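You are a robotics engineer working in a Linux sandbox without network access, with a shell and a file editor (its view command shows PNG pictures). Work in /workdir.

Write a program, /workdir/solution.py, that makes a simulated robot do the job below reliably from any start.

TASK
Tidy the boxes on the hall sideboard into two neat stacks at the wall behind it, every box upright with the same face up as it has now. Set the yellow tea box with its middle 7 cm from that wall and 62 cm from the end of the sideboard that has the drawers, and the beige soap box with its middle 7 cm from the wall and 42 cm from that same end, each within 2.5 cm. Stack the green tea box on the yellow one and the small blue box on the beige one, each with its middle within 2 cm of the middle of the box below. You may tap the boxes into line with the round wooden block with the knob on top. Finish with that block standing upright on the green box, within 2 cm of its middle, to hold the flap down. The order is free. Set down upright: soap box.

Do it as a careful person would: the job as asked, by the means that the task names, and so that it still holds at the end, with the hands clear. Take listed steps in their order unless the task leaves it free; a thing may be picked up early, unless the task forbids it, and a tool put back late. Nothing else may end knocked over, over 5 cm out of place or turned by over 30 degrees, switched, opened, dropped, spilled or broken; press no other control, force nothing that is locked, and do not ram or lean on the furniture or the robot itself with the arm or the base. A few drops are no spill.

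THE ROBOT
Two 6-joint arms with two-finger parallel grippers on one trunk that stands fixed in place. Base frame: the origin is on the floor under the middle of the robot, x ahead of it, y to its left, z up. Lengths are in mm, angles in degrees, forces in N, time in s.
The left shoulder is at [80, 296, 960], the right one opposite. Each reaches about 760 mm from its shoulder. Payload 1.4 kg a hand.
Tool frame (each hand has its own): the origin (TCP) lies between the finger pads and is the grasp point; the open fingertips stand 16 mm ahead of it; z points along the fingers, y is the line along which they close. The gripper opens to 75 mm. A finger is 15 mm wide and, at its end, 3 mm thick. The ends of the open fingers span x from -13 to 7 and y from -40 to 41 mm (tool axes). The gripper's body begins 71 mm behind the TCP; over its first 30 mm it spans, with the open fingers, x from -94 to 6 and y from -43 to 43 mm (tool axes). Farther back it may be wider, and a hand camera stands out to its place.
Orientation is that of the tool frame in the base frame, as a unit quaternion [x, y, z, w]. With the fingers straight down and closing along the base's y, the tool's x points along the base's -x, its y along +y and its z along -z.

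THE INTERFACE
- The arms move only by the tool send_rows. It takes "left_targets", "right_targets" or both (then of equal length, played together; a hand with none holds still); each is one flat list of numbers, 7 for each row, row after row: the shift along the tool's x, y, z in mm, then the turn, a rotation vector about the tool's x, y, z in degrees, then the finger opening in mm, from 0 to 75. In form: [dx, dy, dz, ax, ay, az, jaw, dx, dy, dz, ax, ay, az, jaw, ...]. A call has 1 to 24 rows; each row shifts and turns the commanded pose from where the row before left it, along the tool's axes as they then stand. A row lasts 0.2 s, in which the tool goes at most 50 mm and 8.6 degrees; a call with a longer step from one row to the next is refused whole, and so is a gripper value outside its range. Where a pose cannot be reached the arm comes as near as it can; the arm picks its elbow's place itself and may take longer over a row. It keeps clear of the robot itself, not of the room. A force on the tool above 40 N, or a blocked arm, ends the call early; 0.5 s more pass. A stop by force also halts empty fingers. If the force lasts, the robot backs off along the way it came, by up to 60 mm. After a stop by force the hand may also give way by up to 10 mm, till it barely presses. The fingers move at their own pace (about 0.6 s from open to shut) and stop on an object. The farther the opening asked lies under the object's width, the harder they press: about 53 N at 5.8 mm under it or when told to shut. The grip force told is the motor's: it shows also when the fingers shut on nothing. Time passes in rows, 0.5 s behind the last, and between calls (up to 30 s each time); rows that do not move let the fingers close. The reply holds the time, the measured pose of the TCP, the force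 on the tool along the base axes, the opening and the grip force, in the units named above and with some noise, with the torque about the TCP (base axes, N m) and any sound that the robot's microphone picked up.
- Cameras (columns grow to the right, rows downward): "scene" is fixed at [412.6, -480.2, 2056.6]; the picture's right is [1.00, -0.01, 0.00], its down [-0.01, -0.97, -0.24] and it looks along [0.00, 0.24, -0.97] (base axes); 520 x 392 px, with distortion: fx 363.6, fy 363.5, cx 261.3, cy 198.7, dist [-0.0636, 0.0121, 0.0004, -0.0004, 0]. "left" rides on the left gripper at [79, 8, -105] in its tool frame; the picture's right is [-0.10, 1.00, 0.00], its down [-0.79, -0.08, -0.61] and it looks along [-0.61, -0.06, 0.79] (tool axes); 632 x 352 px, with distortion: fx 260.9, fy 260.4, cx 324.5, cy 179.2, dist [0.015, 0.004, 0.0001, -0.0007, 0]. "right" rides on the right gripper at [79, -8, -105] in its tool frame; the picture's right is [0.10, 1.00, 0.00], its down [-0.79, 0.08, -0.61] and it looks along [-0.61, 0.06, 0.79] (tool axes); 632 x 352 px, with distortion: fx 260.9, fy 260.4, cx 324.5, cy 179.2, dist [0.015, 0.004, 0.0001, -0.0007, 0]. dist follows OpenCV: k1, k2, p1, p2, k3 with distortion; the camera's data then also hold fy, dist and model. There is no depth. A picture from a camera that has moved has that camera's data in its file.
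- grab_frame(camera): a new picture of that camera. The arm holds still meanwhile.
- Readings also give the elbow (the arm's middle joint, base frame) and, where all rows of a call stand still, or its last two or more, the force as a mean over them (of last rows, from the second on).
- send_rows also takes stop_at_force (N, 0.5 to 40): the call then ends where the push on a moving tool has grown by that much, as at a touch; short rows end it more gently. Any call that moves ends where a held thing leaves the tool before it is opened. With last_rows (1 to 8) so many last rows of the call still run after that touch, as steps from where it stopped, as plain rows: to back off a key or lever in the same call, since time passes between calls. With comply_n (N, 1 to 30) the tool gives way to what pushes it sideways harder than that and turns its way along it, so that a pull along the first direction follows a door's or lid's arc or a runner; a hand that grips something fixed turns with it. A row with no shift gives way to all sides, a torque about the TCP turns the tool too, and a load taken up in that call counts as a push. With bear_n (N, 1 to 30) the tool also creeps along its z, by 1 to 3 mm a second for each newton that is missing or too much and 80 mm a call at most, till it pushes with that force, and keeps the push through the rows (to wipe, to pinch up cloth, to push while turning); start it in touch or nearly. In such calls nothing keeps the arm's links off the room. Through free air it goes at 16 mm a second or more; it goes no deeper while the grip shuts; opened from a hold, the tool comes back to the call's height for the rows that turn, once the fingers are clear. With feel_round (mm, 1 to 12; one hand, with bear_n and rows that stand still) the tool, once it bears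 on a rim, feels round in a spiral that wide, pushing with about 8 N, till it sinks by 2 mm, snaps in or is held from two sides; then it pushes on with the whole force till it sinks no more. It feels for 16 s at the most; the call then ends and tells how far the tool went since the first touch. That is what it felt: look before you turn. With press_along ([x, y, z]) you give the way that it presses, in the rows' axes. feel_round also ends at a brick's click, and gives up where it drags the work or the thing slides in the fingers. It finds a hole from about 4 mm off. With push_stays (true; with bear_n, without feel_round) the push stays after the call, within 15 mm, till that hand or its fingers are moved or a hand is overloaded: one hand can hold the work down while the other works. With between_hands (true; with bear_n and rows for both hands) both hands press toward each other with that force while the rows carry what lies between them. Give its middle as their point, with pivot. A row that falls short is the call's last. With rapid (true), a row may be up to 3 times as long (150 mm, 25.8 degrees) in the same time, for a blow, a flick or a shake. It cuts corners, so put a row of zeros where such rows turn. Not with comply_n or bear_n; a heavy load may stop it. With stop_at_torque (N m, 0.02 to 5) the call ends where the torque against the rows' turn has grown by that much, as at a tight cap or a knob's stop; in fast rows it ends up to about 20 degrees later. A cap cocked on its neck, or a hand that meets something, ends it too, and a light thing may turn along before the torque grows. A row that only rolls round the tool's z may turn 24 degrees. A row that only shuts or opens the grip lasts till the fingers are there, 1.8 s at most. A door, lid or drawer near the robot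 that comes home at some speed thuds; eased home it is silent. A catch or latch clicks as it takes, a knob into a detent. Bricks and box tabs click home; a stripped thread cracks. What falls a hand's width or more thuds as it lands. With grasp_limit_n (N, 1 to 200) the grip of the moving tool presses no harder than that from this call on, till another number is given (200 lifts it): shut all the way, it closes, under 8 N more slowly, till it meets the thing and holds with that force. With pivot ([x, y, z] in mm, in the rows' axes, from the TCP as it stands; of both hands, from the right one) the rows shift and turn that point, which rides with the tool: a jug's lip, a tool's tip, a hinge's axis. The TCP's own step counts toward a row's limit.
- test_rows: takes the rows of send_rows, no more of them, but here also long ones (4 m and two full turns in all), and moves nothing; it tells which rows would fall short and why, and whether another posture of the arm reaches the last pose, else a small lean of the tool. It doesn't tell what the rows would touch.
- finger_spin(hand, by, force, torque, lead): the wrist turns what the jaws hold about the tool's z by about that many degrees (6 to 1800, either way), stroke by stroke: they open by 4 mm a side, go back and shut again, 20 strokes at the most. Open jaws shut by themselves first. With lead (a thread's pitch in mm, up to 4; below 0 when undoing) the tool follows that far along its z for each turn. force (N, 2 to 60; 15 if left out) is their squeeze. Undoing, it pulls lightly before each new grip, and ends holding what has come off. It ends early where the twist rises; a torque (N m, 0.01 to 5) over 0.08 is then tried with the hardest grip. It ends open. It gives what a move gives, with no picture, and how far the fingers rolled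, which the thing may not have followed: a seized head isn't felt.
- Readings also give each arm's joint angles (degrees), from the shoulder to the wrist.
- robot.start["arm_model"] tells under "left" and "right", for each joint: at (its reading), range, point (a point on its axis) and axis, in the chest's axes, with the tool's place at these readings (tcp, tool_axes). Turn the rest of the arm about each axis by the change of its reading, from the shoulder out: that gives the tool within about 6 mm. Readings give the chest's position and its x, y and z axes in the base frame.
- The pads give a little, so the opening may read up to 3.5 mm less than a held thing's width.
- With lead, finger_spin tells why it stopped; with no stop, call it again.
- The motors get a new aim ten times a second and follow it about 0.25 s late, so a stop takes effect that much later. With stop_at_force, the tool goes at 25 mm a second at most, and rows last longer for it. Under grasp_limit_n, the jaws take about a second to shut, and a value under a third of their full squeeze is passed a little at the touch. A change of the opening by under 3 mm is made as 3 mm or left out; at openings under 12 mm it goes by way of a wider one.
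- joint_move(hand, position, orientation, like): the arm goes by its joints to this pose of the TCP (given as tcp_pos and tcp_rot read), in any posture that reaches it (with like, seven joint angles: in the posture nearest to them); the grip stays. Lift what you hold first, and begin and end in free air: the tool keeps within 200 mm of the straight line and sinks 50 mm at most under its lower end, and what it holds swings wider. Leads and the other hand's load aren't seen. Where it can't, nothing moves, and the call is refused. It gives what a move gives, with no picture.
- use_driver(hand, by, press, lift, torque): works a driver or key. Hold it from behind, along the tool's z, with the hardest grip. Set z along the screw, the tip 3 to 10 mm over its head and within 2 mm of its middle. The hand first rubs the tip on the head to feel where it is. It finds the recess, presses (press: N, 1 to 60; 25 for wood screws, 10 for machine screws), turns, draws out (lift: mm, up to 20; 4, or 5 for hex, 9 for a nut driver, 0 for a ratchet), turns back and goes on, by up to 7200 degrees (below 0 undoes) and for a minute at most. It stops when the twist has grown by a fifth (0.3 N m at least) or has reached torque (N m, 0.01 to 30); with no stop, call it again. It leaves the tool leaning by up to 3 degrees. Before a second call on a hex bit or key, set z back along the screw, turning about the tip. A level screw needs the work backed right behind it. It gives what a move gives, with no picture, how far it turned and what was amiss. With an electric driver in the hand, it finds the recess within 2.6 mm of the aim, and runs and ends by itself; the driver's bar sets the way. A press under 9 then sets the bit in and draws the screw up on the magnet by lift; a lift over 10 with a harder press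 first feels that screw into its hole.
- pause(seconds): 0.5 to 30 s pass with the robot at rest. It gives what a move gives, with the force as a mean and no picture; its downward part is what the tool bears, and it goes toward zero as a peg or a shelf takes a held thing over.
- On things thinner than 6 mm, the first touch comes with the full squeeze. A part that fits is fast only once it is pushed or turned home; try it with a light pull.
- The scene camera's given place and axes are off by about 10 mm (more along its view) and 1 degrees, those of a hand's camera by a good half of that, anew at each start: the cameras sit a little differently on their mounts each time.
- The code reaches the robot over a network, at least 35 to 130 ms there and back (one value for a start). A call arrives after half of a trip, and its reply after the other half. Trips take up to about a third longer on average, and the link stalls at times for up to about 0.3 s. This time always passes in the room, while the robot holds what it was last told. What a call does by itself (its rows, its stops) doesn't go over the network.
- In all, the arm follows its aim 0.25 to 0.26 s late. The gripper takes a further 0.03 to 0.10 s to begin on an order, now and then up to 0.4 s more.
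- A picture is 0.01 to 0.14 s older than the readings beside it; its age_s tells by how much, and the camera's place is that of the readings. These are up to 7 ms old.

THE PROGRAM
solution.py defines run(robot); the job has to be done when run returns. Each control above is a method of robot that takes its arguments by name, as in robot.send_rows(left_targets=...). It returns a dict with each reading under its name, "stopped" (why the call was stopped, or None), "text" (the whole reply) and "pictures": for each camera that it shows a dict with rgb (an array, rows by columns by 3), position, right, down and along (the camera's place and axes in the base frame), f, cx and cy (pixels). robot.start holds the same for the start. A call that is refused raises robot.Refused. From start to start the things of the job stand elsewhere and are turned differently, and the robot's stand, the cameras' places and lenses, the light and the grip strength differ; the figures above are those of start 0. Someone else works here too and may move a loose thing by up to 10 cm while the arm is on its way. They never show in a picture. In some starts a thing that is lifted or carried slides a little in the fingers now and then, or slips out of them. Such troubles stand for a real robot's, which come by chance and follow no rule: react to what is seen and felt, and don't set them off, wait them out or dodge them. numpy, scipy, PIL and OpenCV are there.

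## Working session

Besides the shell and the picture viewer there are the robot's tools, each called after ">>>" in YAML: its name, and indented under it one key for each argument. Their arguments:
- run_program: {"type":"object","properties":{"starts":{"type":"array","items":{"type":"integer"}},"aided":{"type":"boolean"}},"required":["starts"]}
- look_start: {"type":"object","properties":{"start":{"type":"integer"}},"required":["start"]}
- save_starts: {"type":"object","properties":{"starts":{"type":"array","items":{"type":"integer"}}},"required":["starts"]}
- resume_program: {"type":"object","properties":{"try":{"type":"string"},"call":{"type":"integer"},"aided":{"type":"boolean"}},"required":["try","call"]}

Start 0 reads:
clock: 0.0
left_tcp_pos: [297.7, 243.9, 884.1]
left_tcp_rot: [0.0, 1.0, -0.004, -0.002]
left_contact_force: [-0.2, 0.3, -0.3]
left_torque: [0.01, 0.0, 0.02]
left_grip_width: 75.1
left_grip_force: 0.0
left_joint angles: [11.0, 7.7, 0.0, 118.8, 53.6, 89.6, 11.0]
left_elbow: [114.1, 289.0, 1222.2]
right_tcp_pos: [292.8, -377.7, 884.4]
right_tcp_rot: [-0.006, 1.0, -0.004, 0.001]
right_contact_force: [-0.4, 0.1, -0.7]
right_torque: [0.0, 0.02, 0.04]
right_grip_width: 75.1
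right_grip_force: 0.0
right_joint angles: [-15.4, 7.3, 0.0, 119.1, 53.4, 90.4, -16.1]
right_elbow: [112.2, -314.1, 1222.1]
chest position: [-0.1, -0.1, 960.0]
chest axes: [[1.0, 0.0, 0.0], [0.0, 1.0, 0.0], [0.0, 0.0, 1.0]]
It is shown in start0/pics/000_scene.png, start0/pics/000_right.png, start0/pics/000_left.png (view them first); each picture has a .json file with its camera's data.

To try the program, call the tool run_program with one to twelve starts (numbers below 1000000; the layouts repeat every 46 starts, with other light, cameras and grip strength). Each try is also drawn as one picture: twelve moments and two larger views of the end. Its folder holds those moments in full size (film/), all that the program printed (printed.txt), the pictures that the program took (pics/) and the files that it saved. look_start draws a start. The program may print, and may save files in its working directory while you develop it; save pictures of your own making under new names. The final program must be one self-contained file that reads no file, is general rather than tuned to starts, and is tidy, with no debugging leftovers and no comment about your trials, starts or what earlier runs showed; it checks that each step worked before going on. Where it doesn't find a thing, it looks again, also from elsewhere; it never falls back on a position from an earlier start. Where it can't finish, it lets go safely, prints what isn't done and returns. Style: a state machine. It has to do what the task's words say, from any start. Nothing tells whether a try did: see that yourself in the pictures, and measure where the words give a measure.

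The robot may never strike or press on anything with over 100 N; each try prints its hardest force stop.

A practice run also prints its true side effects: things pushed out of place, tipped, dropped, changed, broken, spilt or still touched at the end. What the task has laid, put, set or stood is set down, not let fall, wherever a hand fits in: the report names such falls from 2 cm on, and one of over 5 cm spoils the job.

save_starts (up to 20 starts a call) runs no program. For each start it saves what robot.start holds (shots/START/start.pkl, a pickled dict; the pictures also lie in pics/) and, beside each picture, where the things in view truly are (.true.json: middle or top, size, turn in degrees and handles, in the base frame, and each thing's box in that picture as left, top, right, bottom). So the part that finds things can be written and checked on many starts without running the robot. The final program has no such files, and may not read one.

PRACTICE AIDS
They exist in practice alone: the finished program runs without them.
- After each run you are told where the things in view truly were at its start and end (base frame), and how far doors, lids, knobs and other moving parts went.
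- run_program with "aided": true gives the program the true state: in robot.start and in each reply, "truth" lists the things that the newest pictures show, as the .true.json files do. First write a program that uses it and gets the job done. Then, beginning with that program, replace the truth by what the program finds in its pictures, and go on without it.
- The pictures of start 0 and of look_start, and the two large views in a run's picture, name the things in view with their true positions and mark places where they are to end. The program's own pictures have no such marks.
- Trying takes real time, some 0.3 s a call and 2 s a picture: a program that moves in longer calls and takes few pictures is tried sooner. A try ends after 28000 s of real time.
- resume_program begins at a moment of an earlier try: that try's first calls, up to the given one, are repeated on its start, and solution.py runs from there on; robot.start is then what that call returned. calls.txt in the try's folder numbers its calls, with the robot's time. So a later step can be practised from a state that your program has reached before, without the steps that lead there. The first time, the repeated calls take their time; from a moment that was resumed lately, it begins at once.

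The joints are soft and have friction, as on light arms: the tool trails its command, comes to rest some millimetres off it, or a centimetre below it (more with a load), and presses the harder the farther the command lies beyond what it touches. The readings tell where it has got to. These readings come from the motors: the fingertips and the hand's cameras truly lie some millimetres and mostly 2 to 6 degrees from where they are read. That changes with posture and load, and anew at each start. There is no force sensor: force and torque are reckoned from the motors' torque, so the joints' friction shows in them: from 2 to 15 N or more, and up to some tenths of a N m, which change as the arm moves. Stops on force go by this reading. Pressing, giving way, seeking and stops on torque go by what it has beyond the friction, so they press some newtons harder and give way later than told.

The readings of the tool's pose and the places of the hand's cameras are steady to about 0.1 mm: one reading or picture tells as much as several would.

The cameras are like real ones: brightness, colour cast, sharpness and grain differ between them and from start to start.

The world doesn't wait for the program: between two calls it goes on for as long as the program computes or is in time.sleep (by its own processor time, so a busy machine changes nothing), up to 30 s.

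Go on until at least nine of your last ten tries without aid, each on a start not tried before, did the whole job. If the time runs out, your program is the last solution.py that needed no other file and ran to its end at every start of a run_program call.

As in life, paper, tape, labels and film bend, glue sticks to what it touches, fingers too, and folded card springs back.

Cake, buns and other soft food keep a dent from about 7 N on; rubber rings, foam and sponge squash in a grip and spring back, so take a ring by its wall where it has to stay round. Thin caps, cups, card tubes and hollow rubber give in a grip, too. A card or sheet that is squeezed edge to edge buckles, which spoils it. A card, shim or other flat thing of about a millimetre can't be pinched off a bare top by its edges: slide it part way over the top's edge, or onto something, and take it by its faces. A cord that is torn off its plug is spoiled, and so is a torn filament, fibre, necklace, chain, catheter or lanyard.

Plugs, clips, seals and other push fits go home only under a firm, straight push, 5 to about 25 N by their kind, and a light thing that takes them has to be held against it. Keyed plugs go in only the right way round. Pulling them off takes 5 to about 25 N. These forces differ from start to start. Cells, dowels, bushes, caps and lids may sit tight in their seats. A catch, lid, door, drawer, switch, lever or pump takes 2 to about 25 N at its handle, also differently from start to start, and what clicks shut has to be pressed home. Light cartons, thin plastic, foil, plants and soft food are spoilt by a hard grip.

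```bash
cd /workdir; ls -laR . | head -50; nproc; free -g; python3 -c "import numpy, scipy, cv2, PIL; print(numpy.__version__, scipy.__version__, cv2.__version__, PIL.__version__)"; for f in start0/pics/*.json; do echo $f; cat $f; echo; done
```

```text
.:
total 16
drwxr-xr-x  4 agent agent 4096 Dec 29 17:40 .
drwxr-xr-x 22 root  root  4096 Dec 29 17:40 ..
drwxr-xr-x  2 agent agent 4096 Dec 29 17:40 pics
drwxr-xr-x  3 agent agent 4096 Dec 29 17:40 start0

./pics:
total 8
drwxr-xr-x 2 agent agent 4096 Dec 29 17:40 .
drwxr-xr-x 4 agent agent 4096 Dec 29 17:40 ..

./start0:
total 12
drwxr-xr-x 3 agent agent 4096 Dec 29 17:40 .
drwxr-xr-x 4 agent agent 4096 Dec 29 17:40 ..
drwxr-xr-x 2 agent agent 4096 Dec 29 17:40 pics

./start0/pics:
total 876
drwxr-xr-x 2 agent agent   4096 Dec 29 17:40 .
drwxr-xr-x 3 agent agent   4096 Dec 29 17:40 ..
-rw-r--r-- 1 agent agent    271 Jan  1  1970 000_left.json
-rw-r--r-- 1 agent agent 268007 Jan  1  1970 000_left.png
-rw-r--r-- 1 agent agent    271 Jan  1  1970 000_right.json
-rw-r--r-- 1 agent agent 297312 Jan  1  1970 000_right.png
-rw-r--r-- 1 agent agent    272 Jan  1  1970 000_scene.json
-rw-r--r-- 1 agent agent 304612 Jan  1  1970 000_scene.png
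2
               total        used        free      shared  buff/cache   available
Mem:               3           0           3           0           0           3
Swap:              0           0           0
2.3.5 1.16.1 4.12.0 12.3.0
start0/pics/000_left.json
{"position": [218.1, 251.9, 989.1], "right": [0.097, 0.9953, -0.0077], "down": [0.789, -0.0721, 0.6102], "along": [0.6066, -0.0653, -0.7923], "f": 260.9, "cx": 324.5, "cy": 179.2, "fy": 260.4, "dist": [0.015, 0.004, 0.0001, -0.0007, 0], "model": "radial", "age_s": 0.031}
start0/pics/000_right.json
{"position": [214.5, -386.3, 988.7], "right": [-0.1104, 0.9938, -0.0085], "down": [0.785, 0.0924, 0.6126], "along": [0.6096, 0.061, -0.7904], "f": 260.9, "cx": 324.5, "cy": 179.2, "fy": 260.4, "dist": [0.015, 0.004, 0.0001, -0.0007, 0], "model": "radial", "age_s": 0.022}
start0/pics/000_scene.json
{"position": [412.6, -480.2, 2056.6], "right": [1.0, -0.0056, 0.0], "down": [-0.0054, -0.9714, -0.2374], "along": [0.0013, 0.2374, -0.9714], "f": 363.6, "cx": 261.3, "cy": 198.7, "fy": 363.5, "dist": [-0.0636, 0.0121, 0.0004, -0.0004, 0], "model": "radial", "age_s": 0.05}
```

View /workdir/start0/pics/000_scene.png

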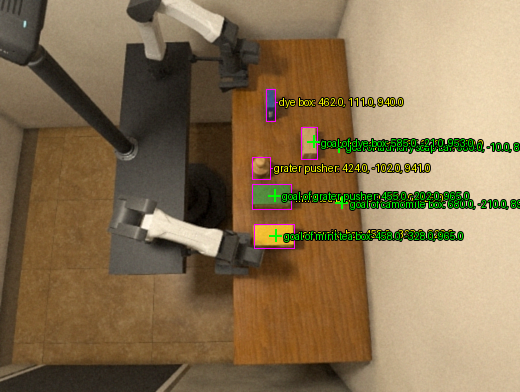

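View /workdir/start0/pics/000_right.png

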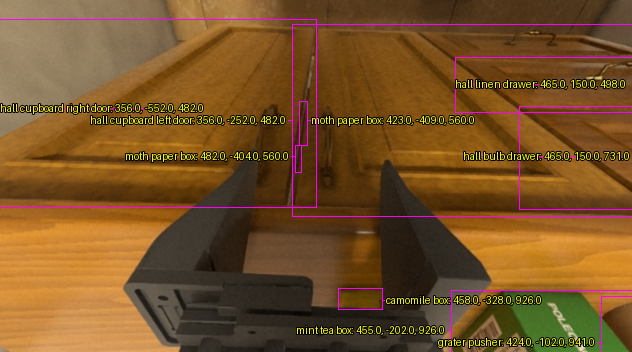

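View /workdir/start0/pics/000_left.png

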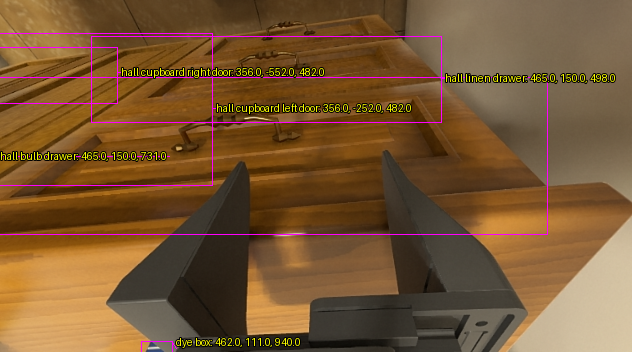

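>>> save_starts:
  starts: [0,1,2,3,4,5,6,7,8,9,10,11,12,13,14,15,16,17,18,19]

```text
shots/0: start.pkl, pics/000_scene.true.json, pics/000_right.true.json, pics/000_left.true.json
shots/1: start.pkl, pics/000_scene.true.json, pics/000_right.true.json, pics/000_left.true.json
shots/2: start.pkl, pics/000_scene.true.json, pics/000_right.true.json, pics/000_left.true.json
shots/3: start.pkl, pics/000_scene.true.json, pics/000_right.true.json, pics/000_left.true.json
shots/4: start.pkl, pics/000_scene.true.json, pics/000_right.true.json, pics/000_left.true.json
shots/5: start.pkl, pics/000_scene.true.json, pics/000_right.true.json, pics/000_left.true.json
shots/6: start.pkl, pics/000_scene.true.json, pics/000_right.true.json, pics/000_left.true.json
shots/7: start.pkl, pics/000_scene.true.json, pics/000_right.true.json, pics/000_left.true.json
shots/8: start.pkl, pics/000_scene.true.json, pics/000_right.true.json, pics/000_left.true.json
shots/9: start.pkl, pics/000_scene.true.json, pics/000_right.true.json, pics/000_left.true.json
shots/10: start.pkl, pics/000_scene.true.json, pics/000_right.true.json, pics/000_left.true.json
shots/11: start.pkl, pics/000_scene.true.json, pics/000_right.true.json, pics/000_left.true.json
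shots/12: start.pkl, pics/000_scene.true.json, pics/000_right.true.json, pics/000_left.true.json
shots/13: start.pkl, pics/000_scene.true.json, pics/000_right.true.json, pics/000_left.true.json
shots/14: start.pkl, pics/000_scene.true.json, pics/000_right.true.json, pics/000_left.true.json
shots/15: start.pkl, pics/000_scene.true.json, pics/000_right.true.json, pics/000_left.true.json
shots/16: start.pkl, pics/000_scene.true.json, pics/000_right.true.json, pics/000_left.true.json
shots/17: start.pkl, pics/000_scene.true.json, pics/000_right.true.json, pics/000_left.true.json
shots/18: start.pkl, pics/000_scene.true.json, pics/000_right.true.json, pics/000_left.true.json
shots/19: start.pkl, pics/000_scene.true.json, pics/000_right.true.json, pics/000_left.true.json
```

```bash
cd /workdir; ls -R . | head -60
```

```text
.:
pics
shots
start0

./pics:

./shots:
0
1
10
11
12
13
14
15
16
17
18
19
2
3
4
5
6
7
8
9

./shots/0:
pics
start.pkl

./shots/0/pics:
000_left.json
000_left.png
000_left.true.json
000_right.json
000_right.png
000_right.true.json
000_scene.json
000_scene.png
000_scene.true.json

./shots/1:
pics
start.pkl

./shots/1/pics:
000_left.json
000_left.png
000_left.true.json
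000_right.json
000_right.png
000_right.true.json
000_scene.json
000_scene.png
000_scene.true.json

./shots/10:
```

```bash
cd /workdir; for c in scene left right; do echo $c; cat shots/0/pics/000_$c.true.json; echo; done; python3 -c "
import pickle
d=pickle.load(open('shots/0/start.pkl','rb'))
for k,v in d.items():
    if k=='pictures':
        for c,p in v.items(): print(c,{a:(b if a!='rgb' else b.shape) for a,b in p.items()})
    else: print(k,':',v)
"
```

```text
scene
{"time_s": 0.0, "things": [{"name": "camomile box", "centre": [458.0, -328.0, 926.0], "size": [120.0, 62.0, 72.0], "yaw": -180.0, "tilt": 0, "foot_top_z": [890.0, 962.0], "box": [254, 224, 294, 248]}, {"name": "hall sideboard", "top": [530.0, -150.0, 890.0], "size": [340.0, 1000.0], "yaw": -180.0}, {"name": "mint tea box", "centre": [455.0, -202.0, 926.0], "size": [120.0, 62.0, 72.0], "yaw": -180.0, "tilt": 0, "foot_top_z": [890.0, 962.0], "box": [252, 184, 291, 209]}, {"name": "laundry soap bar", "centre": [585.0, -21.0, 920.0], "size": [92.0, 42.0, 60.0], "yaw": -90.0, "tilt": 0, "foot_top_z": [890.0, 950.0], "box": [301, 127, 317, 159]}, {"name": "dye box", "centre": [462.0, 111.0, 940.0], "size": [66.0, 26.0, 100.0], "yaw": -90.0, "tilt": 0, "foot_top_z": [890.0, 990.0], "box": [266, 89, 275, 121]}, {"name": "grater pusher", "centre": [424.0, -102.0, 941.0], "size": [58.0, 58.0, 102.0], "yaw": 11.0, "tilt": 0, "foot_top_z": [890.0, 992.0], "handles": [[424.0, -102.0, 970.0]], "box": [252, 157, 270, 179]}, {"name": "hall bulb drawer", "centre": [465.0, 150.0, 731.0], "handles": [[320.0, 150.0, 752.0]], "moves": "slides", "axis": [-1.0, 0.0, 0.0], "now": 0.0, "shut_open": [0.0, 210.0]}, {"name": "moth paper box", "centre": [423.0, -409.0, 560.0], "size": [80.0, 28.0, 120.0], "yaw": -92.0, "tilt": 0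, "foot_top_z": [500.0, 620.0]}, {"name": "moth paper box", "centre": [482.0, -404.0, 560.0], "size": [80.0, 28.0, 120.0], "yaw": -91.0, "tilt": 0, "foot_top_z": [500.0, 620.0]}, {"name": "hall cupboard left door", "centre": [356.0, -252.0, 482.0], "handles": [[320.0, -372.0, 762.0]], "moves": "turns", "axis": [0.0, 0.0, -1.0], "pivot": [349.0, -106.0, 100.0], "now": 0.0, "shut_open": [0.0, 105.0]}, {"name": "hall linen drawer", "centre": [465.0, 150.0, 498.0], "handles": [[320.0, 150.0, 520.0]], "moves": "slides", "axis": [-1.0, 0.0, 0.0], "now": 0.0, "shut_open": [0.0, 210.0]}, {"name": "hall cupboard right door", "centre": [356.0, -552.0, 482.0], "handles": [[320.0, -432.0, 762.0]], "moves": "turns", "axis": [0.0, 0.0, 1.0], "pivot": [349.0, -698.0, 100.0], "now": 0.0, "shut_open": [0.0, 105.0]}]}
left
{"time_s": 0.0, "things": [{"name": "camomile box", "centre": [458.0, -328.0, 926.0], "size": [120.0, 62.0, 72.0], "yaw": -180.0, "tilt": 0, "foot_top_z": [890.0, 962.0]}, {"name": "hall sideboard", "top": [530.0, -150.0, 890.0], "size": [340.0, 1000.0], "yaw": -180.0}, {"name": "mint tea box", "centre": [455.0, -202.0, 926.0], "size": [120.0, 62.0, 72.0], "yaw": -180.0, "tilt": 0, "foot_top_z": [890.0, 962.0]}, {"name": "laundry soap bar", "centre": [585.0, -21.0, 920.0], "size": [92.0, 42.0, 60.0], "yaw": -90.0, "tilt": 0, "foot_top_z": [890.0, 950.0]}, {"name": "dye box", "centre": [462.0, 111.0, 940.0], "size": [66.0, 26.0, 100.0], "yaw": -90.0, "tilt": 0, "foot_top_z": [890.0, 990.0], "box": [141, 341, 172, 362]}, {"name": "grater pusher", "centre": [424.0, -102.0, 941.0], "size": [58.0, 58.0, 102.0], "yaw": 11.0, "tilt": 0, "foot_top_z": [890.0, 992.0], "handles": [[424.0, -102.0, 970.0]]}, {"name": "hall bulb drawer", "centre": [465.0, 150.0, 731.0], "handles": [[320.0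, 150.0, 752.0]], "moves": "slides", "axis": [-1.0, 0.0, 0.0], "now": 0.0, "shut_open": [0.0, 210.0], "box": [-11, 77, 547, 234]}, {"name": "moth paper box", "centre": [423.0, -409.0, 560.0], "size": [80.0, 28.0, 120.0], "yaw": -92.0, "tilt": 0, "foot_top_z": [500.0, 620.0]}, {"name": "moth paper box", "centre": [482.0, -404.0, 560.0], "size": [80.0, 28.0, 120.0], "yaw": -91.0, "tilt": 0, "foot_top_z": [500.0, 620.0]}, {"name": "hall cupboard left door", "centre": [356.0, -252.0, 482.0], "handles": [[320.0, -372.0, 762.0]], "moves": "turns", "axis": [0.0, 0.0, -1.0], "pivot": [349.0, -106.0, 100.0], "now": 0.0, "shut_open": [0.0, 105.0], "box": [-12, 33, 212, 185]}, {"name": "hall linen drawer", "centre": [465.0, 150.0, 498.0], "handles": [[320.0, 150.0, 520.0]], "moves": "slides", "axis": [-1.0, 0.0, 0.0], "now": 0.0, "shut_open": [0.0, 210.0], "box": [91, 36, 441, 122]}, {"name": "hall cupboard right door", "centre": [356.0, -552.0, 482.0], "handles": [[320.0, -432.0, 762.0]], "moves": "turns", "axis": [0.0, 0.0, 1.0], "pivot": [349.0, -698.0, 100.0], "now": 0.0, "shut_open": [0.0, 105.0], "box": [-12, 47, 117, 103]}]}
right
{"time_s": 0.0, "things": [{"name": "camomile box", "centre": [458.0, -328.0, 926.0], "size": [120.0, 62.0, 72.0], "yaw": -180.0, "tilt": 0, "foot_top_z": [890.0, 962.0], "box": [338, 288, 382, 309]}, {"name": "hall sideboard", "top": [530.0, -150.0, 890.0], "size": [340.0, 1000.0], "yaw": -180.0}, {"name": "mint tea box", "centre": [455.0, -202.0, 926.0], "size": [120.0, 62.0, 72.0], "yaw": -180.0, "tilt": 0, "foot_top_z": [890.0, 962.0], "box": [451, 290, 640, 365]}, {"name": "laundry soap bar", "centre": [585.0, -21.0, 920.0], "size": [92.0, 42.0, 60.0], "yaw": -90.0, "tilt": 0, "foot_top_z": [890.0, 950.0]}, {"name": "dye box", "centre": [462.0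, 111.0, 940.0], "size": [66.0, 26.0, 100.0], "yaw": -90.0, "tilt": 0, "foot_top_z": [890.0, 990.0]}, {"name": "grater pusher", "centre": [424.0, -102.0, 941.0], "size": [58.0, 58.0, 102.0], "yaw": 11.0, "tilt": 0, "foot_top_z": [890.0, 992.0], "handles": [[424.0, -102.0, 970.0]], "box": [601, 296, 661, 366]}, {"name": "hall bulb drawer", "centre": [465.0, 150.0, 731.0], "handles": [[320.0, 150.0, 752.0]], "moves": "slides", "axis": [-1.0, 0.0, 0.0], "now": 0.0, "shut_open": [0.0, 210.0], "box": [519, 106, 658, 209]}, {"name": "moth paper box", "centre": [423.0, -409.0, 560.0], "size": [80.0, 28.0, 120.0], "yaw": -92.0, "tilt": 0, "foot_top_z": [500.0, 620.0], "box": [299, 101, 307, 145]}, {"name": "moth paper box", "centre": [482.0, -404.0, 560.0], "size": [80.0, 28.0, 120.0], "yaw": -91.0, "tilt": 0, "foot_top_z": [500.0, 620.0], "box": [295, 145, 301, 172]}, {"name": "hall cupboard left door", "centre": [356.0, -252.0, 482.0], "handles": [[320.0, -372.0, 762.0]], "moves": "turns", "axis": [0.0, 0.0, -1.0], "pivot": [349.0, -106.0, 100.0], "now": 0.0, "shut_open": [0.0, 105.0], "box": [292, 24, 660, 216]}, {"name": "hall linen drawer", "centre": [465.0, 150.0, 498.0], "handles": [[320.0, 150.0, 520.0]], "moves": "slides", "axis": [-1.0, 0.0, 0.0], "now": 0.0, "shut_open": [0.0, 210.0], "box": [455, 57, 659, 112]}, {"name": "hall cupboard right door", "centre": [356.0, -552.0, 482.0], "handles": [[320.0, -432.0, 762.0]], "moves": "turns", "axis": [0.0, 0.0, 1.0], "pivot": [349.0, -698.0, 100.0], "now": 0.0, "shut_open": [0.0, 105.0], "box": [-13, 19, 316, 207]}]}
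stopped : None
text : clock: 0.0
left_tcp_pos: [297.7, 243.9, 884.1]
left_tcp_rot: [0.0, 1.0, -0.004, -0.002]
left_contact_force: [-0.2, 0.3, -0.3]
left_torque: [0.01, 0.0, 0.02]
left_grip_width: 75.1
left_grip_force: 0.0
left_joint angles: [11.0, 7.7, 0.0, 118.8, 53.6, 89.6, 11.0]
left_elbow: [114.1, 289.0, 1222.2]
right_tcp_pos: [292.8, -377.7, 884.4]
right_tcp_rot: [-0.006, 1.0, -0.004, 0.001]
right_contact_force: [-0.4, 0.1, -0.7]
right_torque: [0.0, 0.02, 0.04]
right_grip_width: 75.1
right_grip_force: 0.0
right_joint angles: [-15.4, 7.3, 0.0, 119.1, 53.4, 90.4, -16.1]
right_elbow: [112.2, -314.1, 1222.1]
chest position: [-0.1, -0.1, 960.0]
chest axes: [[1.0, 0.0, 0.0], [0.0, 1.0, 0.0], [0.0, 0.0, 1.0]]
clock : 0.0
left_tcp_pos : [297.7, 243.9, 884.1]
left_tcp_rot : [0.0, 1.0, -0.004, -0.002]
left_contact_force : [-0.2, 0.3, -0.3]
left_torque : [0.01, 0.0, 0.02]
left_grip_width : 75.1
left_grip_force : 0.0
left_joint angles : [11.0, 7.7, 0.0, 118.8, 53.6, 89.6, 11.0]
left_elbow : [114.1, 289.0, 1222.2]
right_tcp_pos : [292.8, -377.7, 884.4]
right_tcp_rot : [-0.006, 1.0, -0.004, 0.001]
right_contact_force : [-0.4, 0.1, -0.7]
right_torque : [0.0, 0.02, 0.04]
right_grip_width : 75.1
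right_grip_force : 0.0
right_joint angles : [-15.4, 7.3, 0.0, 119.1, 53.4, 90.4, -16.1]
right_elbow : [112.2, -314.1, 1222.1]
chest position : [-0.1, -0.1, 960.0]
chest axes : [[1.0, 0.0, 0.0], [0.0, 1.0, 0.0], [0.0, 0.0, 1.0]]
scene {'position': array([ 412.6, -480.2, 2056.6]), 'right': array([ 1.    , -0.0056,  0.    ]), 'down': array([-0.0054, -0.9714, -0.2374]), 'along': array([ 0.0013,  0.2374, -0.9714]), 'f': 363.6, 'cx': 261.3, 'cy': 198.7, 'fy': 363.5, 'dist': array([-0.0636,  0.0121,  0.0004, -0.0004,  0.    ]), 'model': 'radial', 'age_s': 0.05, 'rgb': (392, 520, 3)}
right {'position': array([ 214.5, -386.3,  988.7]), 'right': array([-0.1104,  0.9938, -0.0085]), 'down': array([0.785 , 0.0924, 0.6126]), 'along': array([ 0.6096,  0.061 , -0.7904]), 'f': 260.9, 'cx': 324.5, 'cy': 179.2, 'fy': 260.4, 'dist': array([ 0.015 ,  0.004 ,  0.0001, -0.0007,  0.    ]), 'model': 'radial', 'age_s': 0.022, 'rgb': (352, 632, 3)}
left {'position': array([218.1, 251.9, 989.1]), 'right': array([ 0.097 ,  0.9953, -0.0077]), 'down': array([ 0.789 , -0.0721,  0.6102]), 'along': array([ 0.6066, -0.0653, -0.7923]), 'f': 260.9, 'cx': 324.5, 'cy': 179.2, 'fy': 260.4, 'dist': array([ 0.015 ,  0.004 ,  0.0001, -0.0007,  0.    ]), 'model': 'radial', 'age_s': 0.031, 'rgb': (352, 632, 3)}
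arm_model : {'left': {'at': [11.01, 7.66, 0.0, 118.82, 53.64, 89.6, 11.0], 'range': [[-148.0, 173.0], [-88.0, 118.0], [0.0, 0.0], [2.0, 175.0], [-88.0, 88.0], [2.0, 178.0], [-118.0, 118.0]], 'point': [[60.0, 300.0, -40.9], [79.6, 296.2, 0.0], [79.6, 296.2, 0.0], [114.2, 289.4, 261.6], [342.5, 245.0, 164.2], [381.2, 237.5, 90.1], [342.3, 244.8, 54.9]], 'axis': [[0.0, 0.0, -1.0], [0.191, 0.9816, 0.0], [0.0, 0.0, 0.0], [0.191, 0.9816, 0.0], [0.191, 0.9816, 0.0], [0.9816, -0.191, -0.002], [0.0033, 0.0064, 1.0]], 'slides': [False, False, False, False, False, False, False], 'tcp': [297.8, 244.0, -75.9], 'tool_axes': [[-1.0, 0.0002, 0.0033], [0.0002, 1.0, -0.0064], [-0.0033, -0.0064, -1.0]]}, 'right': {'at': [-15.36, 7.34, 0.0, 119.07, 53.41, 90.38, -16.06], 'range': [[-148.0, 173.0], [-88.0, 118.0], [0.0, 0.0], [2.0, 175.0], [-88.0, 88.0], [2.0, 178.0], [-118.0, 118.0]], 'point': [[60.0, -300.0, -40.9], [79.3, -305.3, 0.0], [79.3, -305.3, 0.0], [111.8, -314.2, 261.8], [336.3, -375.9, 164.7], [374.6, -386.4, 90.8], [336.6, -376.2, 55.4]], 'axis': [[0.0, 0.0, 1.0], [0.2649, 0.9643, 0.0], [0.0, 0.0, 0.0], [0.2649, 0.9643, 0.0], [0.2649, 0.9643, 0.0], [-0.9643, 0.2649, -0.0031], [0.0012, -0.0073, -1.0]], 'slides': [False, False, False, False, False, False, False], 'tcp': [292.7, -377.7, -75.6], 'tool_axes': [[-0.9999, -0.0123, -0.0011], [-0.0123, 0.9999, -0.0073], [0.0012, -0.0073, -1.0]]}}
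```

>>> save_starts:
  starts: [20,21,22,23,24,25,26,27,28,29,30,31,32,33,34,35,36,37,38,39]

```text
shots/20: start.pkl, pics/000_scene.true.json, pics/000_right.true.json, pics/000_left.true.json
shots/21: start.pkl, pics/000_scene.true.json, pics/000_right.true.json, pics/000_left.true.json
shots/22: start.pkl, pics/000_scene.true.json, pics/000_right.true.json, pics/000_left.true.json
shots/23: start.pkl, pics/000_scene.true.json, pics/000_right.true.json, pics/000_left.true.json
shots/24: start.pkl, pics/000_scene.true.json, pics/000_right.true.json, pics/000_left.true.json
shots/25: start.pkl, pics/000_scene.true.json, pics/000_right.true.json, pics/000_left.true.json
shots/26: start.pkl, pics/000_scene.true.json, pics/000_right.true.json, pics/000_left.true.json
shots/27: start.pkl, pics/000_scene.true.json, pics/000_right.true.json, pics/000_left.true.json
shots/28: start.pkl, pics/000_scene.true.json, pics/000_right.true.json, pics/000_left.true.json
shots/29: start.pkl, pics/000_scene.true.json, pics/000_right.true.json, pics/000_left.true.json
shots/30: start.pkl, pics/000_scene.true.json, pics/000_right.true.json, pics/000_left.true.json
shots/31: start.pkl, pics/000_scene.true.json, pics/000_right.true.json, pics/000_left.true.json
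shots/32: start.pkl, pics/000_scene.true.json, pics/000_right.true.json, pics/000_left.true.json
shots/33: start.pkl, pics/000_scene.true.json, pics/000_right.true.json, pics/000_left.true.json
shots/34: start.pkl, pics/000_scene.true.json, pics/000_right.true.json, pics/000_left.true.json
shots/35: start.pkl, pics/000_scene.true.json, pics/000_right.true.json, pics/000_left.true.json
shots/36: start.pkl, pics/000_scene.true.json, pics/000_right.true.json, pics/000_left.true.json
shots/37: start.pkl, pics/000_scene.true.json, pics/000_right.true.json, pics/000_left.true.json
shots/38: start.pkl, pics/000_scene.true.json, pics/000_right.true.json, pics/000_left.true.json
shots/39: start.pkl, pics/000_scene.true.json, pics/000_right.true.json, pics/000_left.true.json
```

```bash
cd /workdir; cat > summ.py <<'E'
import json,pickle,numpy as np
for s in range(40):
    d=pickle.load(open(f'shots/{s}/start.pkl','rb'))
    t=json.load(open(f'shots/{s}/pics/000_scene.true.json'))['things']
    o=f'{s:2d} '
    for th in t:
        n=th['name']
        if n=='hall sideboard': sb=th
    o+=f"SB {sb['top']} {sb['size']} {sb['yaw']} "
    dr=[th for th in t if 'drawer' in th['name']]
    o+=f"dr {[th['centre'][1] for th in dr]} L{d['left_tcp_pos']} R{d['right_tcp_pos']} ch{d['chest position']} cam{d['pictures']['scene']['position'].tolist()}\n     "
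    for th in t:
        if 'size' in th and 'centre' in th and 'moth' not in th['name']:
            o+=f"{th['name'][:8]} {[int(x) for x in th['centre']]} {[int(x) for x in th['size']]} {th['yaw']:.0f} | "
    print(o)
E
python3 summ.py
python3 -c "
from PIL import Image
for k in range(2):
    im=Image.new('RGB',(520*4,392*3))
    for i in range(12):
        im.paste(Image.open(f'shots/{k*12+i}/pics/000_scene.png'),((i%4)*520,(i//4)*392))
    im.save(f'pics/m{k}.png')
"
```

```text
 0 SB [530.0, -150.0, 890.0] [340.0, 1000.0] -180.0 dr [150.0, 150.0] L[297.7, 243.9, 884.1] R[292.8, -377.7, 884.4] ch[-0.1, -0.1, 960.0] cam[412.6, -480.2, 2056.6]
     camomile [458, -328, 926] [120, 62, 72] -180 | mint tea [455, -202, 926] [120, 62, 72] -180 | laundry  [585, -21, 920] [92, 42, 60] -90 | dye box [462, 111, 940] [66, 26, 100] -90 | grater p [424, -102, 941] [58, 58, 102] 11 | 
 1 SB [530.0, 100.0, 890.0] [340.0, 1000.0] -180.0 dr [400.0, 400.0] L[292.8, 377.5, 884.8] R[296.1, -242.8, 884.3] ch[-0.0, -0.1, 960.0] cam[452.7, 371.4, 2075.5]
     camomile [463, -68, 926] [120, 62, 72] -180 | mint tea [464, 39, 926] [120, 62, 72] -180 | laundry  [568, 265, 920] [92, 42, 60] -90 | dye box [454, 349, 940] [66, 26, 100] -90 | grater p [360, 231, 941] [58, 58, 102] 31 | 
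 2 SB [530.0, -100.0, 890.0] [340.0, 1000.0] -180.0 dr [200.0] L[288.8, 377.2, 889.4] R[292.6, -378.2, 884.5] ch[-0.0, 0.1, 959.9] cam[79.2, -289.3, 2045.2]
     camomile [456, -260, 926] [120, 62, 72] -180 | mint tea [483, -181, 926] [120, 62, 72] -180 | laundry  [405, 147, 920] [92, 42, 60] -90 | dye box [468, 181, 940] [66, 26, 100] -90 | grater p [397, -88, 941] [58, 58, 102] -150 | 
 3 SB [530.0, -100.0, 890.0] [340.0, 1000.0] -180.0 dr [200.0, 200.0] L[300.3, 243.8, 884.7] R[284.5, -568.9, 884.4] ch[-0.1, 0.1, 960.0] cam[342.9, -398.7, 2059.8]
     camomile [475, -276, 926] [120, 62, 72] -180 | mint tea [468, -194, 926] [120, 62, 72] -180 | laundry  [506, 22, 920] [92, 42, 60] -90 | dye box [466, 165, 940] [66, 26, 100] -90 | grater p [429, -95, 941] [58, 58, 102] 158 | 
 4 SB [530.0, 0.0, 890.0] [340.0, 1000.0] -180.0 dr [300.0, 300.0] L[299.8, 246.5, 884.9] R[296.3, -246.8, 884.4] ch[-0.1, 0.0, 960.1] cam[623.1, -137.7, 2090.6]
     camomile [467, -172, 926] [120, 62, 72] -180 | mint tea [451, -74, 926] [120, 62, 72] -180 | laundry  [519, 272, 920] [92, 42, 60] -90 | dye box [455, 261, 940] [66, 26, 100] -90 | grater p [367, 131, 941] [58, 58, 102] 58 | 
 5 SB [530.0, 100.0, 890.0] [340.0, 1000.0] -180.0 dr [400.0, 400.0] L[291.9, 377.7, 886.2] R[299.9, -246.0, 884.4] ch[0.1, 0.2, 959.9] cam[412.3, -163.9, 2092.5]
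     camomile [459, -133, 926] [120, 62, 72] -180 | mint tea [477, -9, 926] [120, 62, 72] -180 | laundry  [390, 254, 920] [92, 42, 60] -90 | dye box [478, 380, 940] [66, 26, 100] -90 | grater p [430, 99, 941] [58, 58, 102] -16 | 
 6 SB [530.0, 0.0, 890.0] [340.0, 1000.0] -180.0 dr [300.0, 300.0] L[299.9, 243.0, 884.7] R[298.9, -246.3, 884.3] ch[-0.1, 0.0, 960.0] cam[488.5, -145.8, 2103.2]
     camomile [484, -178, 926] [120, 62, 72] -180 | mint tea [452, -69, 926] [120, 62, 72] -180 | laundry  [530, 181, 920] [92, 42, 60] -90 | dye box [468, 267, 940] [66, 26, 100] -90 | grater p [544, 80, 941] [58, 58, 102] 148 | 
 7 SB [530.0, 0.0, 890.0] [340.0, 1000.0] -180.0 dr [300.0, 300.0] L[298.3, 246.6, 885.7] R[296.7, -244.6, 885.0] ch[-0.1, 0.2, 960.0] cam[304.0, 174.0, 2081.9]
     camomile [482, -200, 926] [120, 62, 72] -180 | mint tea [475, 25, 926] [120, 62, 72] -180 | laundry  [527, 185, 920] [92, 42, 60] -90 | dye box [480, 256, 940] [66, 26, 100] -90 | grater p [365, -63, 941] [58, 58, 102] -176 | 
 8 SB [530.0, 0.0, 890.0] [340.0, 1000.0] -180.0 dr [300.0, 300.0] L[303.1, 247.8, 886.9] R[300.4, -246.4, 884.3] ch[0.1, -0.2, 959.7] cam[559.5, 254.1, 2073.9]
     camomile [470, -208, 926] [120, 62, 72] -180 | mint tea [488, -84, 926] [120, 62, 72] -180 | laundry  [567, 215, 920] [92, 42, 60] -90 | dye box [488, 249, 940] [66, 26, 100] -90 | grater p [439, 10, 941] [58, 58, 102] 46 | 
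 9 SB [530.0, 0.0, 890.0] [340.0, 1000.0] -180.0 dr [300.0, 300.0] L[299.4, 245.7, 884.7] R[296.9, -244.8, 884.3] ch[-0.0, 0.1, 959.9] cam[523.8, -45.2, 2108.4]
     camomile [479, -204, 926] [120, 62, 72] -180 | mint tea [467, -63, 926] [120, 62, 72] -180 | laundry  [473, 31, 920] [92, 42, 60] -90 | dye box [486, 235, 940] [66, 26, 100] -90 | grater p [551, 58, 941] [58, 58, 102] 59 | 
10 SB [530.0, -50.0, 890.0] [340.0, 1000.0] -180.0 dr [250.0, 250.0] L[292.9, 377.6, 885.6] R[292.7, -378.5, 884.7] ch[0.0, 0.1, 959.8] cam[70.0, 91.2, 2057.5]
     camomile [451, -263, 926] [120, 62, 72] -180 | mint tea [459, -130, 926] [120, 62, 72] -180 | laundry  [391, 181, 920] [92, 42, 60] -90 | dye box [460, 208, 940] [66, 26, 100] -90 | grater p [401, -24, 941] [58, 58, 102] -87 | 
11 SB [530.0, 0.0, 890.0] [340.0, 1000.0] -180.0 dr [300.0, 300.0] L[299.3, 245.8, 885.1] R[299.6, -244.0, 884.2] ch[-0.1, 0.0, 960.2] cam[475.2, -95.1, 2105.3]
     camomile [480, -201, 926] [120, 62, 72] -180 | mint tea [477, -90, 926] [120, 62, 72] -180 | laundry  [584, 179, 920] [92, 42, 60] -90 | dye box [475, 264, 940] [66, 26, 100] -90 | grater p [548, 15, 941] [58, 58, 102] 117 | 
12 SB [530.0, -100.0, 890.0] [340.0, 1000.0] -180.0 dr [200.0, 200.0] L[298.6, 245.3, 884.2] R[246.0, -481.7, 884.4] ch[0.2, -0.1, 960.0] cam[568.6, -323.7, 2080.5]
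     camomile [475, -260, 926] [120, 62, 72] -180 | mint tea [482, -158, 926] [120, 62, 72] -180 | laundry  [530, 164, 920] [92, 42, 60] -90 | dye box [462, 169, 940] [66, 26, 100] -90 | grater p [491, -30, 941] [58, 58, 102] -144 | 
13 SB [530.0, -100.0, 890.0] [340.0, 1000.0] -180.0 dr [200.0, 200.0] L[299.0, 245.9, 885.3] R[287.1, -565.4, 886.4] ch[0.1, 0.0, 960.0] cam[390.7, -298.3, 2095.5]
     camomile [469, -259, 926] [120, 62, 72] -180 | mint tea [470, -180, 926] [120, 62, 72] -180 | laundry  [439, 51, 920] [92, 42, 60] -90 | dye box [462, 168, 940] [66, 26, 100] -90 | grater p [405, -91, 941] [58, 58, 102] 38 | 
14 SB [530.0, -100.0, 890.0] [340.0, 1000.0] -180.0 dr [300.0, 300.0] L[298.8, 246.3, 884.0] R[298.9, -242.1, 884.1] ch[0.1, 0.0, 960.0] cam[374.5, 66.0, 2104.6]
     camomile [470, -173, 926] [120, 62, 72] -180 | mint tea [485, -96, 926] [120, 62, 72] -180 | laundry  [561, 159, 920] [92, 42, 60] -90 | dye box [478, 262, 940] [66, 26, 100] -90 | grater p [531, 9, 941] [58, 58, 102] 51 | 
15 SB [530.0, 0.0, 890.0] [340.0, 1000.0] -180.0 dr [300.0, 300.0] L[297.7, 244.3, 884.7] R[299.9, -246.3, 884.5] ch[-0.0, 0.0, 960.0] cam[174.5, -301.5, 2027.3]
     camomile [479, -156, 926] [120, 62, 72] -180 | mint tea [457, -67, 926] [120, 62, 72] -180 | laundry  [556, 177, 920] [92, 42, 60] -90 | dye box [476, 279, 940] [66, 26, 100] -90 | grater p [356, 126, 941] [58, 58, 102] -5 | 
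16 SB [530.0, 0.0, 890.0] [340.0, 1000.0] -180.0 dr [300.0, 300.0] L[300.7, 246.2, 884.5] R[299.6, -246.4, 884.3] ch[-0.1, 0.0, 959.9] cam[523.9, 230.9, 2083.9]
     camomile [459, -216, 926] [120, 62, 72] -180 | mint tea [485, -78, 926] [120, 62, 72] -180 | laundry  [567, 76, 920] [92, 42, 60] -90 | dye box [477, 262, 940] [66, 26, 100] -90 | grater p [430, -2, 941] [58, 58, 102] 92 | 
17 SB [530.0, -100.0, 890.0] [340.0, 1000.0] -180.0 dr [200.0, 200.0] L[298.5, 244.7, 884.7] R[292.4, -377.8, 884.4] ch[0.1, 0.1, 960.0] cam[255.3, -300.2, 2073.6]
     camomile [488, -273, 926] [120, 62, 72] -180 | mint tea [457, -182, 926] [120, 62, 72] -180 | laundry  [541, 142, 920] [92, 42, 60] -90 | dye box [475, 144, 940] [66, 26, 100] -90 | grater p [412, -84, 941] [58, 58, 102] 173 | 
18 SB [530.0, 100.0, 890.0] [340.0, 1000.0] -180.0 dr [400.0, 400.0] L[302.8, 247.7, 885.8] R[299.0, -244.3, 884.2] ch[0.0, -0.0, 960.0] cam[430.6, 18.7, 2109.7]
     camomile [454, -87, 926] [120, 62, 72] -180 | mint tea [462, 46, 926] [120, 62, 72] -180 | laundry  [523, 173, 920] [92, 42, 60] -90 | dye box [451, 377, 940] [66, 26, 100] -90 | grater p [370, 139, 941] [58, 58, 102] 52 | 
19 SB [530.0, -100.0, 890.0] [340.0, 1000.0] -180.0 dr [200.0, 200.0] L[299.6, 245.6, 884.6] R[282.2, -568.3, 886.0] ch[0.0, 0.0, 960.0] cam[318.4, -187.0, 2098.1]
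     camomile [466, -275, 926] [120, 62, 72] -180 | mint tea [465, -178, 926] [120, 62, 72] -180 | laundry  [528, -75, 920] [92, 42, 60] -90 | dye box [462, 173, 940] [66, 26, 100] -90 | grater p [456, 39, 941] [58, 58, 102] 6 | 
20 SB [530.0, 0.0, 890.0] [340.0, 1000.0] -180.0 dr [300.0, 300.0] L[299.9, 243.8, 885.0] R[298.8, -244.7, 884.2] ch[0.0, 0.1, 960.0] cam[613.5, -2.8, 2098.3]
     camomile [478, -207, 926] [120, 62, 72] -180 | mint tea [488, -44, 926] [120, 62, 72] -180 | laundry  [569, 181, 920] [92, 42, 60] -90 | dye box [475, 264, 940] [66, 26, 100] -90 | grater p [368, 99, 941] [58, 58, 102] 37 | 
21 SB [530.0, 0.0, 890.0] [340.0, 1000.0] -180.0 dr [300.0, 300.0] L[301.1, 244.8, 885.1] R[300.2, -245.9, 884.2] ch[-0.2, -0.0, 960.0] cam[402.4, -328.3, 2056.1]
     camomile [481, -218, 926] [120, 62, 72] -180 | mint tea [466, -50, 926] [120, 62, 72] -180 | laundry  [593, 146, 920] [92, 42, 60] -90 | dye box [485, 249, 940] [66, 26, 100] -90 | grater p [440, 48, 941] [58, 58, 102] -26 | 
22 SB [530.0, 0.0, 890.0] [340.0, 1000.0] -180.0 dr [400.0, 400.0] L[297.4, 244.5, 885.9] R[299.4, -245.3, 884.3] ch[0.1, 0.1, 960.0] cam[141.6, -74.2, 2047.0]
     camomile [468, -136, 926] [120, 62, 72] -180 | mint tea [459, 65, 926] [120, 62, 72] -180 | laundry  [576, 240, 920] [92, 42, 60] -90 | dye box [457, 345, 940] [66, 26, 100] -90 | grater p [353, 127, 941] [58, 58, 102] -87 | 
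23 SB [530.0, 0.0, 890.0] [340.0, 1000.0] -180.0 dr [300.0, 300.0] L[303.4, 247.1, 886.2] R[299.5, -244.8, 884.1] ch[-0.0, 0.1, 959.9] cam[394.9, -411.0, 2020.4]
     camomile [477, -228, 926] [120, 62, 72] -180 | mint tea [478, -105, 926] [120, 62, 72] -180 | laundry  [520, 248, 920] [92, 42, 60] -90 | dye box [470, 240, 940] [66, 26, 100] -90 | grater p [369, -89, 941] [58, 58, 102] -10 | 
24 SB [580.0, -100.0, 890.0] [340.0, 1000.0] -180.0 dr [200.0] L[306.9, 301.0, 885.0] R[306.9, -299.7, 884.4] ch[-0.0, 0.0, 960.0] cam[607.8, -6.5, 2116.0]
     camomile [509, -263, 926] [120, 62, 72] -180 | mint tea [505, -173, 926] [120, 62, 72] -180 | laundry  [432, 87, 920] [92, 42, 60] -90 | dye box [503, 142, 940] [66, 26, 100] -90 | grater p [566, -55, 941] [58, 58, 102] -159 | 
25 SB [580.0, -100.0, 890.0] [340.0, 1000.0] -180.0 dr [300.0, 300.0] L[301.1, 246.1, 885.0] R[299.4, -246.4, 884.3] ch[0.0, 0.1, 960.0] cam[401.8, 396.9, 2048.1]
     camomile [461, -216, 926] [120, 62, 72] -180 | mint tea [467, 9, 926] [120, 62, 72] -180 | laundry  [394, 125, 920] [92, 42, 60] -90 | dye box [453, 262, 940] [66, 26, 100] -90 | grater p [500, 128, 941] [58, 58, 102] 151 | 
26 SB [530.0, 0.0, 890.0] [340.0, 1000.0] -180.0 dr [300.0, 300.0] L[297.7, 245.6, 884.9] R[292.1, -377.9, 884.4] ch[-0.0, -0.0, 960.0] cam[216.3, -309.6, 2038.0]
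     camomile [453, -211, 926] [120, 62, 72] -180 | mint tea [460, -67, 926] [120, 62, 72] -180 | laundry  [508, 35, 920] [92, 42, 60] -90 | dye box [454, 234, 940] [66, 26, 100] -90 | grater p [368, 112, 941] [58, 58, 102] 28 | 
27 SB [530.0, -100.0, 890.0] [340.0, 1000.0] -180.0 dr [200.0, 200.0] L[296.1, 247.5, 885.5] R[295.1, -377.1, 884.6] ch[-0.1, 0.1, 960.1] cam[355.0, -58.1, 2107.2]
     camomile [458, -303, 926] [120, 62, 72] -180 | mint tea [457, -186, 926] [120, 62, 72] -180 | laundry  [591, 68, 920] [92, 42, 60] -90 | dye box [470, 140, 940] [66, 26, 100] -90 | grater p [463, -95, 941] [58, 58, 102] -134 | 
28 SB [530.0, -100.0, 890.0] [340.0, 1000.0] -180.0 dr [200.0, 200.0] L[299.4, 246.3, 884.4] R[281.9, -568.5, 885.3] ch[0.1, -0.1, 959.9] cam[148.0, -110.6, 2060.5]
     camomile [477, -311, 926] [120, 62, 72] -180 | mint tea [468, -162, 926] [120, 62, 72] -180 | laundry  [541, -23, 920] [92, 42, 60] -90 | dye box [467, 151, 940] [66, 26, 100] -90 | grater p [467, -24, 941] [58, 58, 102] -54 | 
29 SB [530.0, 0.0, 890.0] [340.0, 1000.0] -180.0 dr [300.0, 300.0] L[300.9, 245.1, 885.5] R[294.0, -378.5, 884.7] ch[0.1, 0.1, 960.0] cam[361.5, -381.5, 2024.3]
     camomile [451, -231, 926] [120, 62, 72] -180 | mint tea [452, -67, 926] [120, 62, 72] -180 | laundry  [535, 157, 920] [92, 42, 60] -90 | dye box [456, 259, 940] [66, 26, 100] -90 | grater p [517, 16, 941] [58, 58, 102] -112 | 
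30 SB [530.0, 100.0, 890.0] [340.0, 1000.0] -180.0 dr [400.0, 400.0] L[292.1, 377.9, 884.1] R[297.6, -244.3, 884.1] ch[-0.1, 0.0, 960.0] cam[535.4, 467.1, 2041.0]
     camomile [462, -59, 926] [120, 62, 72] -180 | mint tea [456, 35, 926] [120, 62, 72] -180 | laundry  [533, 230, 920] [92, 42, 60] -90 | dye box [453, 369, 940] [66, 26, 100] -90 | grater p [378, 245, 941] [58, 58, 102] 155 | 
31 SB [530.0, 0.0, 890.0] [340.0, 1000.0] -180.0 dr [300.0, 300.0] L[298.1, 244.3, 888.8] R[299.3, -246.4, 884.2] ch[-0.0, 0.1, 959.9] cam[331.6, 320.2, 2051.5]
     camomile [483, -169, 926] [120, 62, 72] -180 | mint tea [466, -39, 926] [120, 62, 72] -180 | laundry  [570, 180, 920] [92, 42, 60] -90 | dye box [474, 272, 940] [66, 26, 100] -90 | grater p [358, 92, 941] [58, 58, 102] 96 | 
32 SB [580.0, 50.0, 890.0] [340.0, 1000.0] -180.0 dr [350.0, 350.0] L[305.7, 300.1, 884.5] R[306.2, -298.1, 884.4] ch[0.0, -0.0, 959.9] cam[668.7, 238.5, 2095.9]
     camomile [520, -97, 926] [120, 62, 72] -180 | mint tea [534, -9, 926] [120, 62, 72] -180 | laundry  [409, 100, 920] [92, 42, 60] -90 | dye box [527, 283, 940] [66, 26, 100] -90 | grater p [609, 80, 941] [58, 58, 102] 26 | 
33 SB [530.0, -100.0, 890.0] [340.0, 1000.0] -180.0 dr [200.0, 200.0] L[298.6, 242.7, 884.3] R[285.0, -565.6, 886.2] ch[0.0, 0.1, 960.0] cam[246.9, -112.7, 2084.4]
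     camomile [486, -266, 926] [120, 62, 72] -180 | mint tea [490, -150, 926] [120, 62, 72] -180 | laundry  [502, -23, 920] [92, 42, 60] -90 | dye box [477, 158, 940] [66, 26, 100] -90 | grater p [389, -66, 941] [58, 58, 102] -178 | 
34 SB [530.0, -100.0, 890.0] [340.0, 1000.0] -180.0 dr [200.0, 200.0] L[299.4, 244.7, 884.7] R[293.2, -378.2, 884.6] ch[-0.0, -0.0, 960.0] cam[364.3, -257.6, 2107.2]
     camomile [457, -262, 926] [120, 62, 72] -180 | mint tea [471, -155, 926] [120, 62, 72] -180 | laundry  [416, -66, 920] [92, 42, 60] -90 | dye box [462, 168, 940] [66, 26, 100] -90 | grater p [522, 29, 941] [58, 58, 102] -65 | 
35 SB [530.0, -150.0, 890.0] [340.0, 1000.0] -180.0 dr [150.0, 150.0] L[298.3, 245.3, 884.5] R[293.1, -376.2, 884.4] ch[0.1, 0.1, 959.9] cam[215.3, -271.3, 2071.0]
     camomile [479, -349, 926] [120, 62, 72] -180 | mint tea [488, -203, 926] [120, 62, 72] -180 | laundry  [541, -75, 920] [92, 42, 60] -90 | dye box [486, 97, 940] [66, 26, 100] -90 | grater p [373, -234, 941] [58, 58, 102] -32 | 
36 SB [530.0, -150.0, 890.0] [340.0, 1000.0] -180.0 dr [250.0, 250.0] L[292.7, 377.6, 885.3] R[300.1, -245.8, 884.5] ch[0.0, -0.1, 960.1] cam[360.3, 52.9, 2115.0]
     camomile [485, -213, 926] [120, 62, 72] -180 | mint tea [466, -45, 926] [120, 62, 72] -180 | laundry  [415, 172, 920] [92, 42, 60] -90 | dye box [481, 222, 940] [66, 26, 100] -90 | grater p [505, 62, 941] [58, 58, 102] 4 | 
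37 SB [530.0, 0.0, 890.0] [340.0, 1000.0] -180.0 dr [300.0, 300.0] L[302.5, 244.6, 886.9] R[299.6, -246.0, 884.3] ch[-0.1, 0.2, 960.0] cam[231.8, -93.7, 2078.0]
     camomile [481, -221, 926] [120, 62, 72] -180 | mint tea [477, -99, 926] [120, 62, 72] -180 | laundry  [557, 243, 920] [92, 42, 60] -90 | dye box [486, 234, 940] [66, 26, 100] -90 | grater p [399, 69, 941] [58, 58, 102] 104 | 
38 SB [480.0, -50.0, 890.0] [340.0, 1000.0] -180.0 dr [250.0] L[306.4, 302.2, 1033.6] R[236.8, -462.2, 1034.6] ch[0.0, -0.0, 960.0] cam[479.9, -15.1, 2111.6]
     camomile [434, -244, 926] [120, 62, 72] -180 | mint tea [419, -149, 926] [120, 62, 72] -180 | laundry  [490, 122, 920] [92, 42, 60] -90 | dye box [421, 214, 940] [66, 26, 100] -90 | grater p [452, -2, 941] [58, 58, 102] -41 | 
39 SB [530.0, -100.0, 890.0] [340.0, 1000.0] -180.0 dr [200.0, 200.0] L[301.7, 243.8, 886.4] R[296.3, -562.5, 889.7] ch[0.1, -0.0, 960.0] cam[290.9, -48.1, 2099.5]
     camomile [458, -284, 926] [120, 62, 72] -180 | mint tea [458, -193, 926] [120, 62, 72] -180 | laundry  [556, 114, 920] [92, 42, 60] -90 | dye box [469, 162, 940] [66, 26, 100] -90 | grater p [433, -50, 941] [58, 58, 102] 3 | 
```

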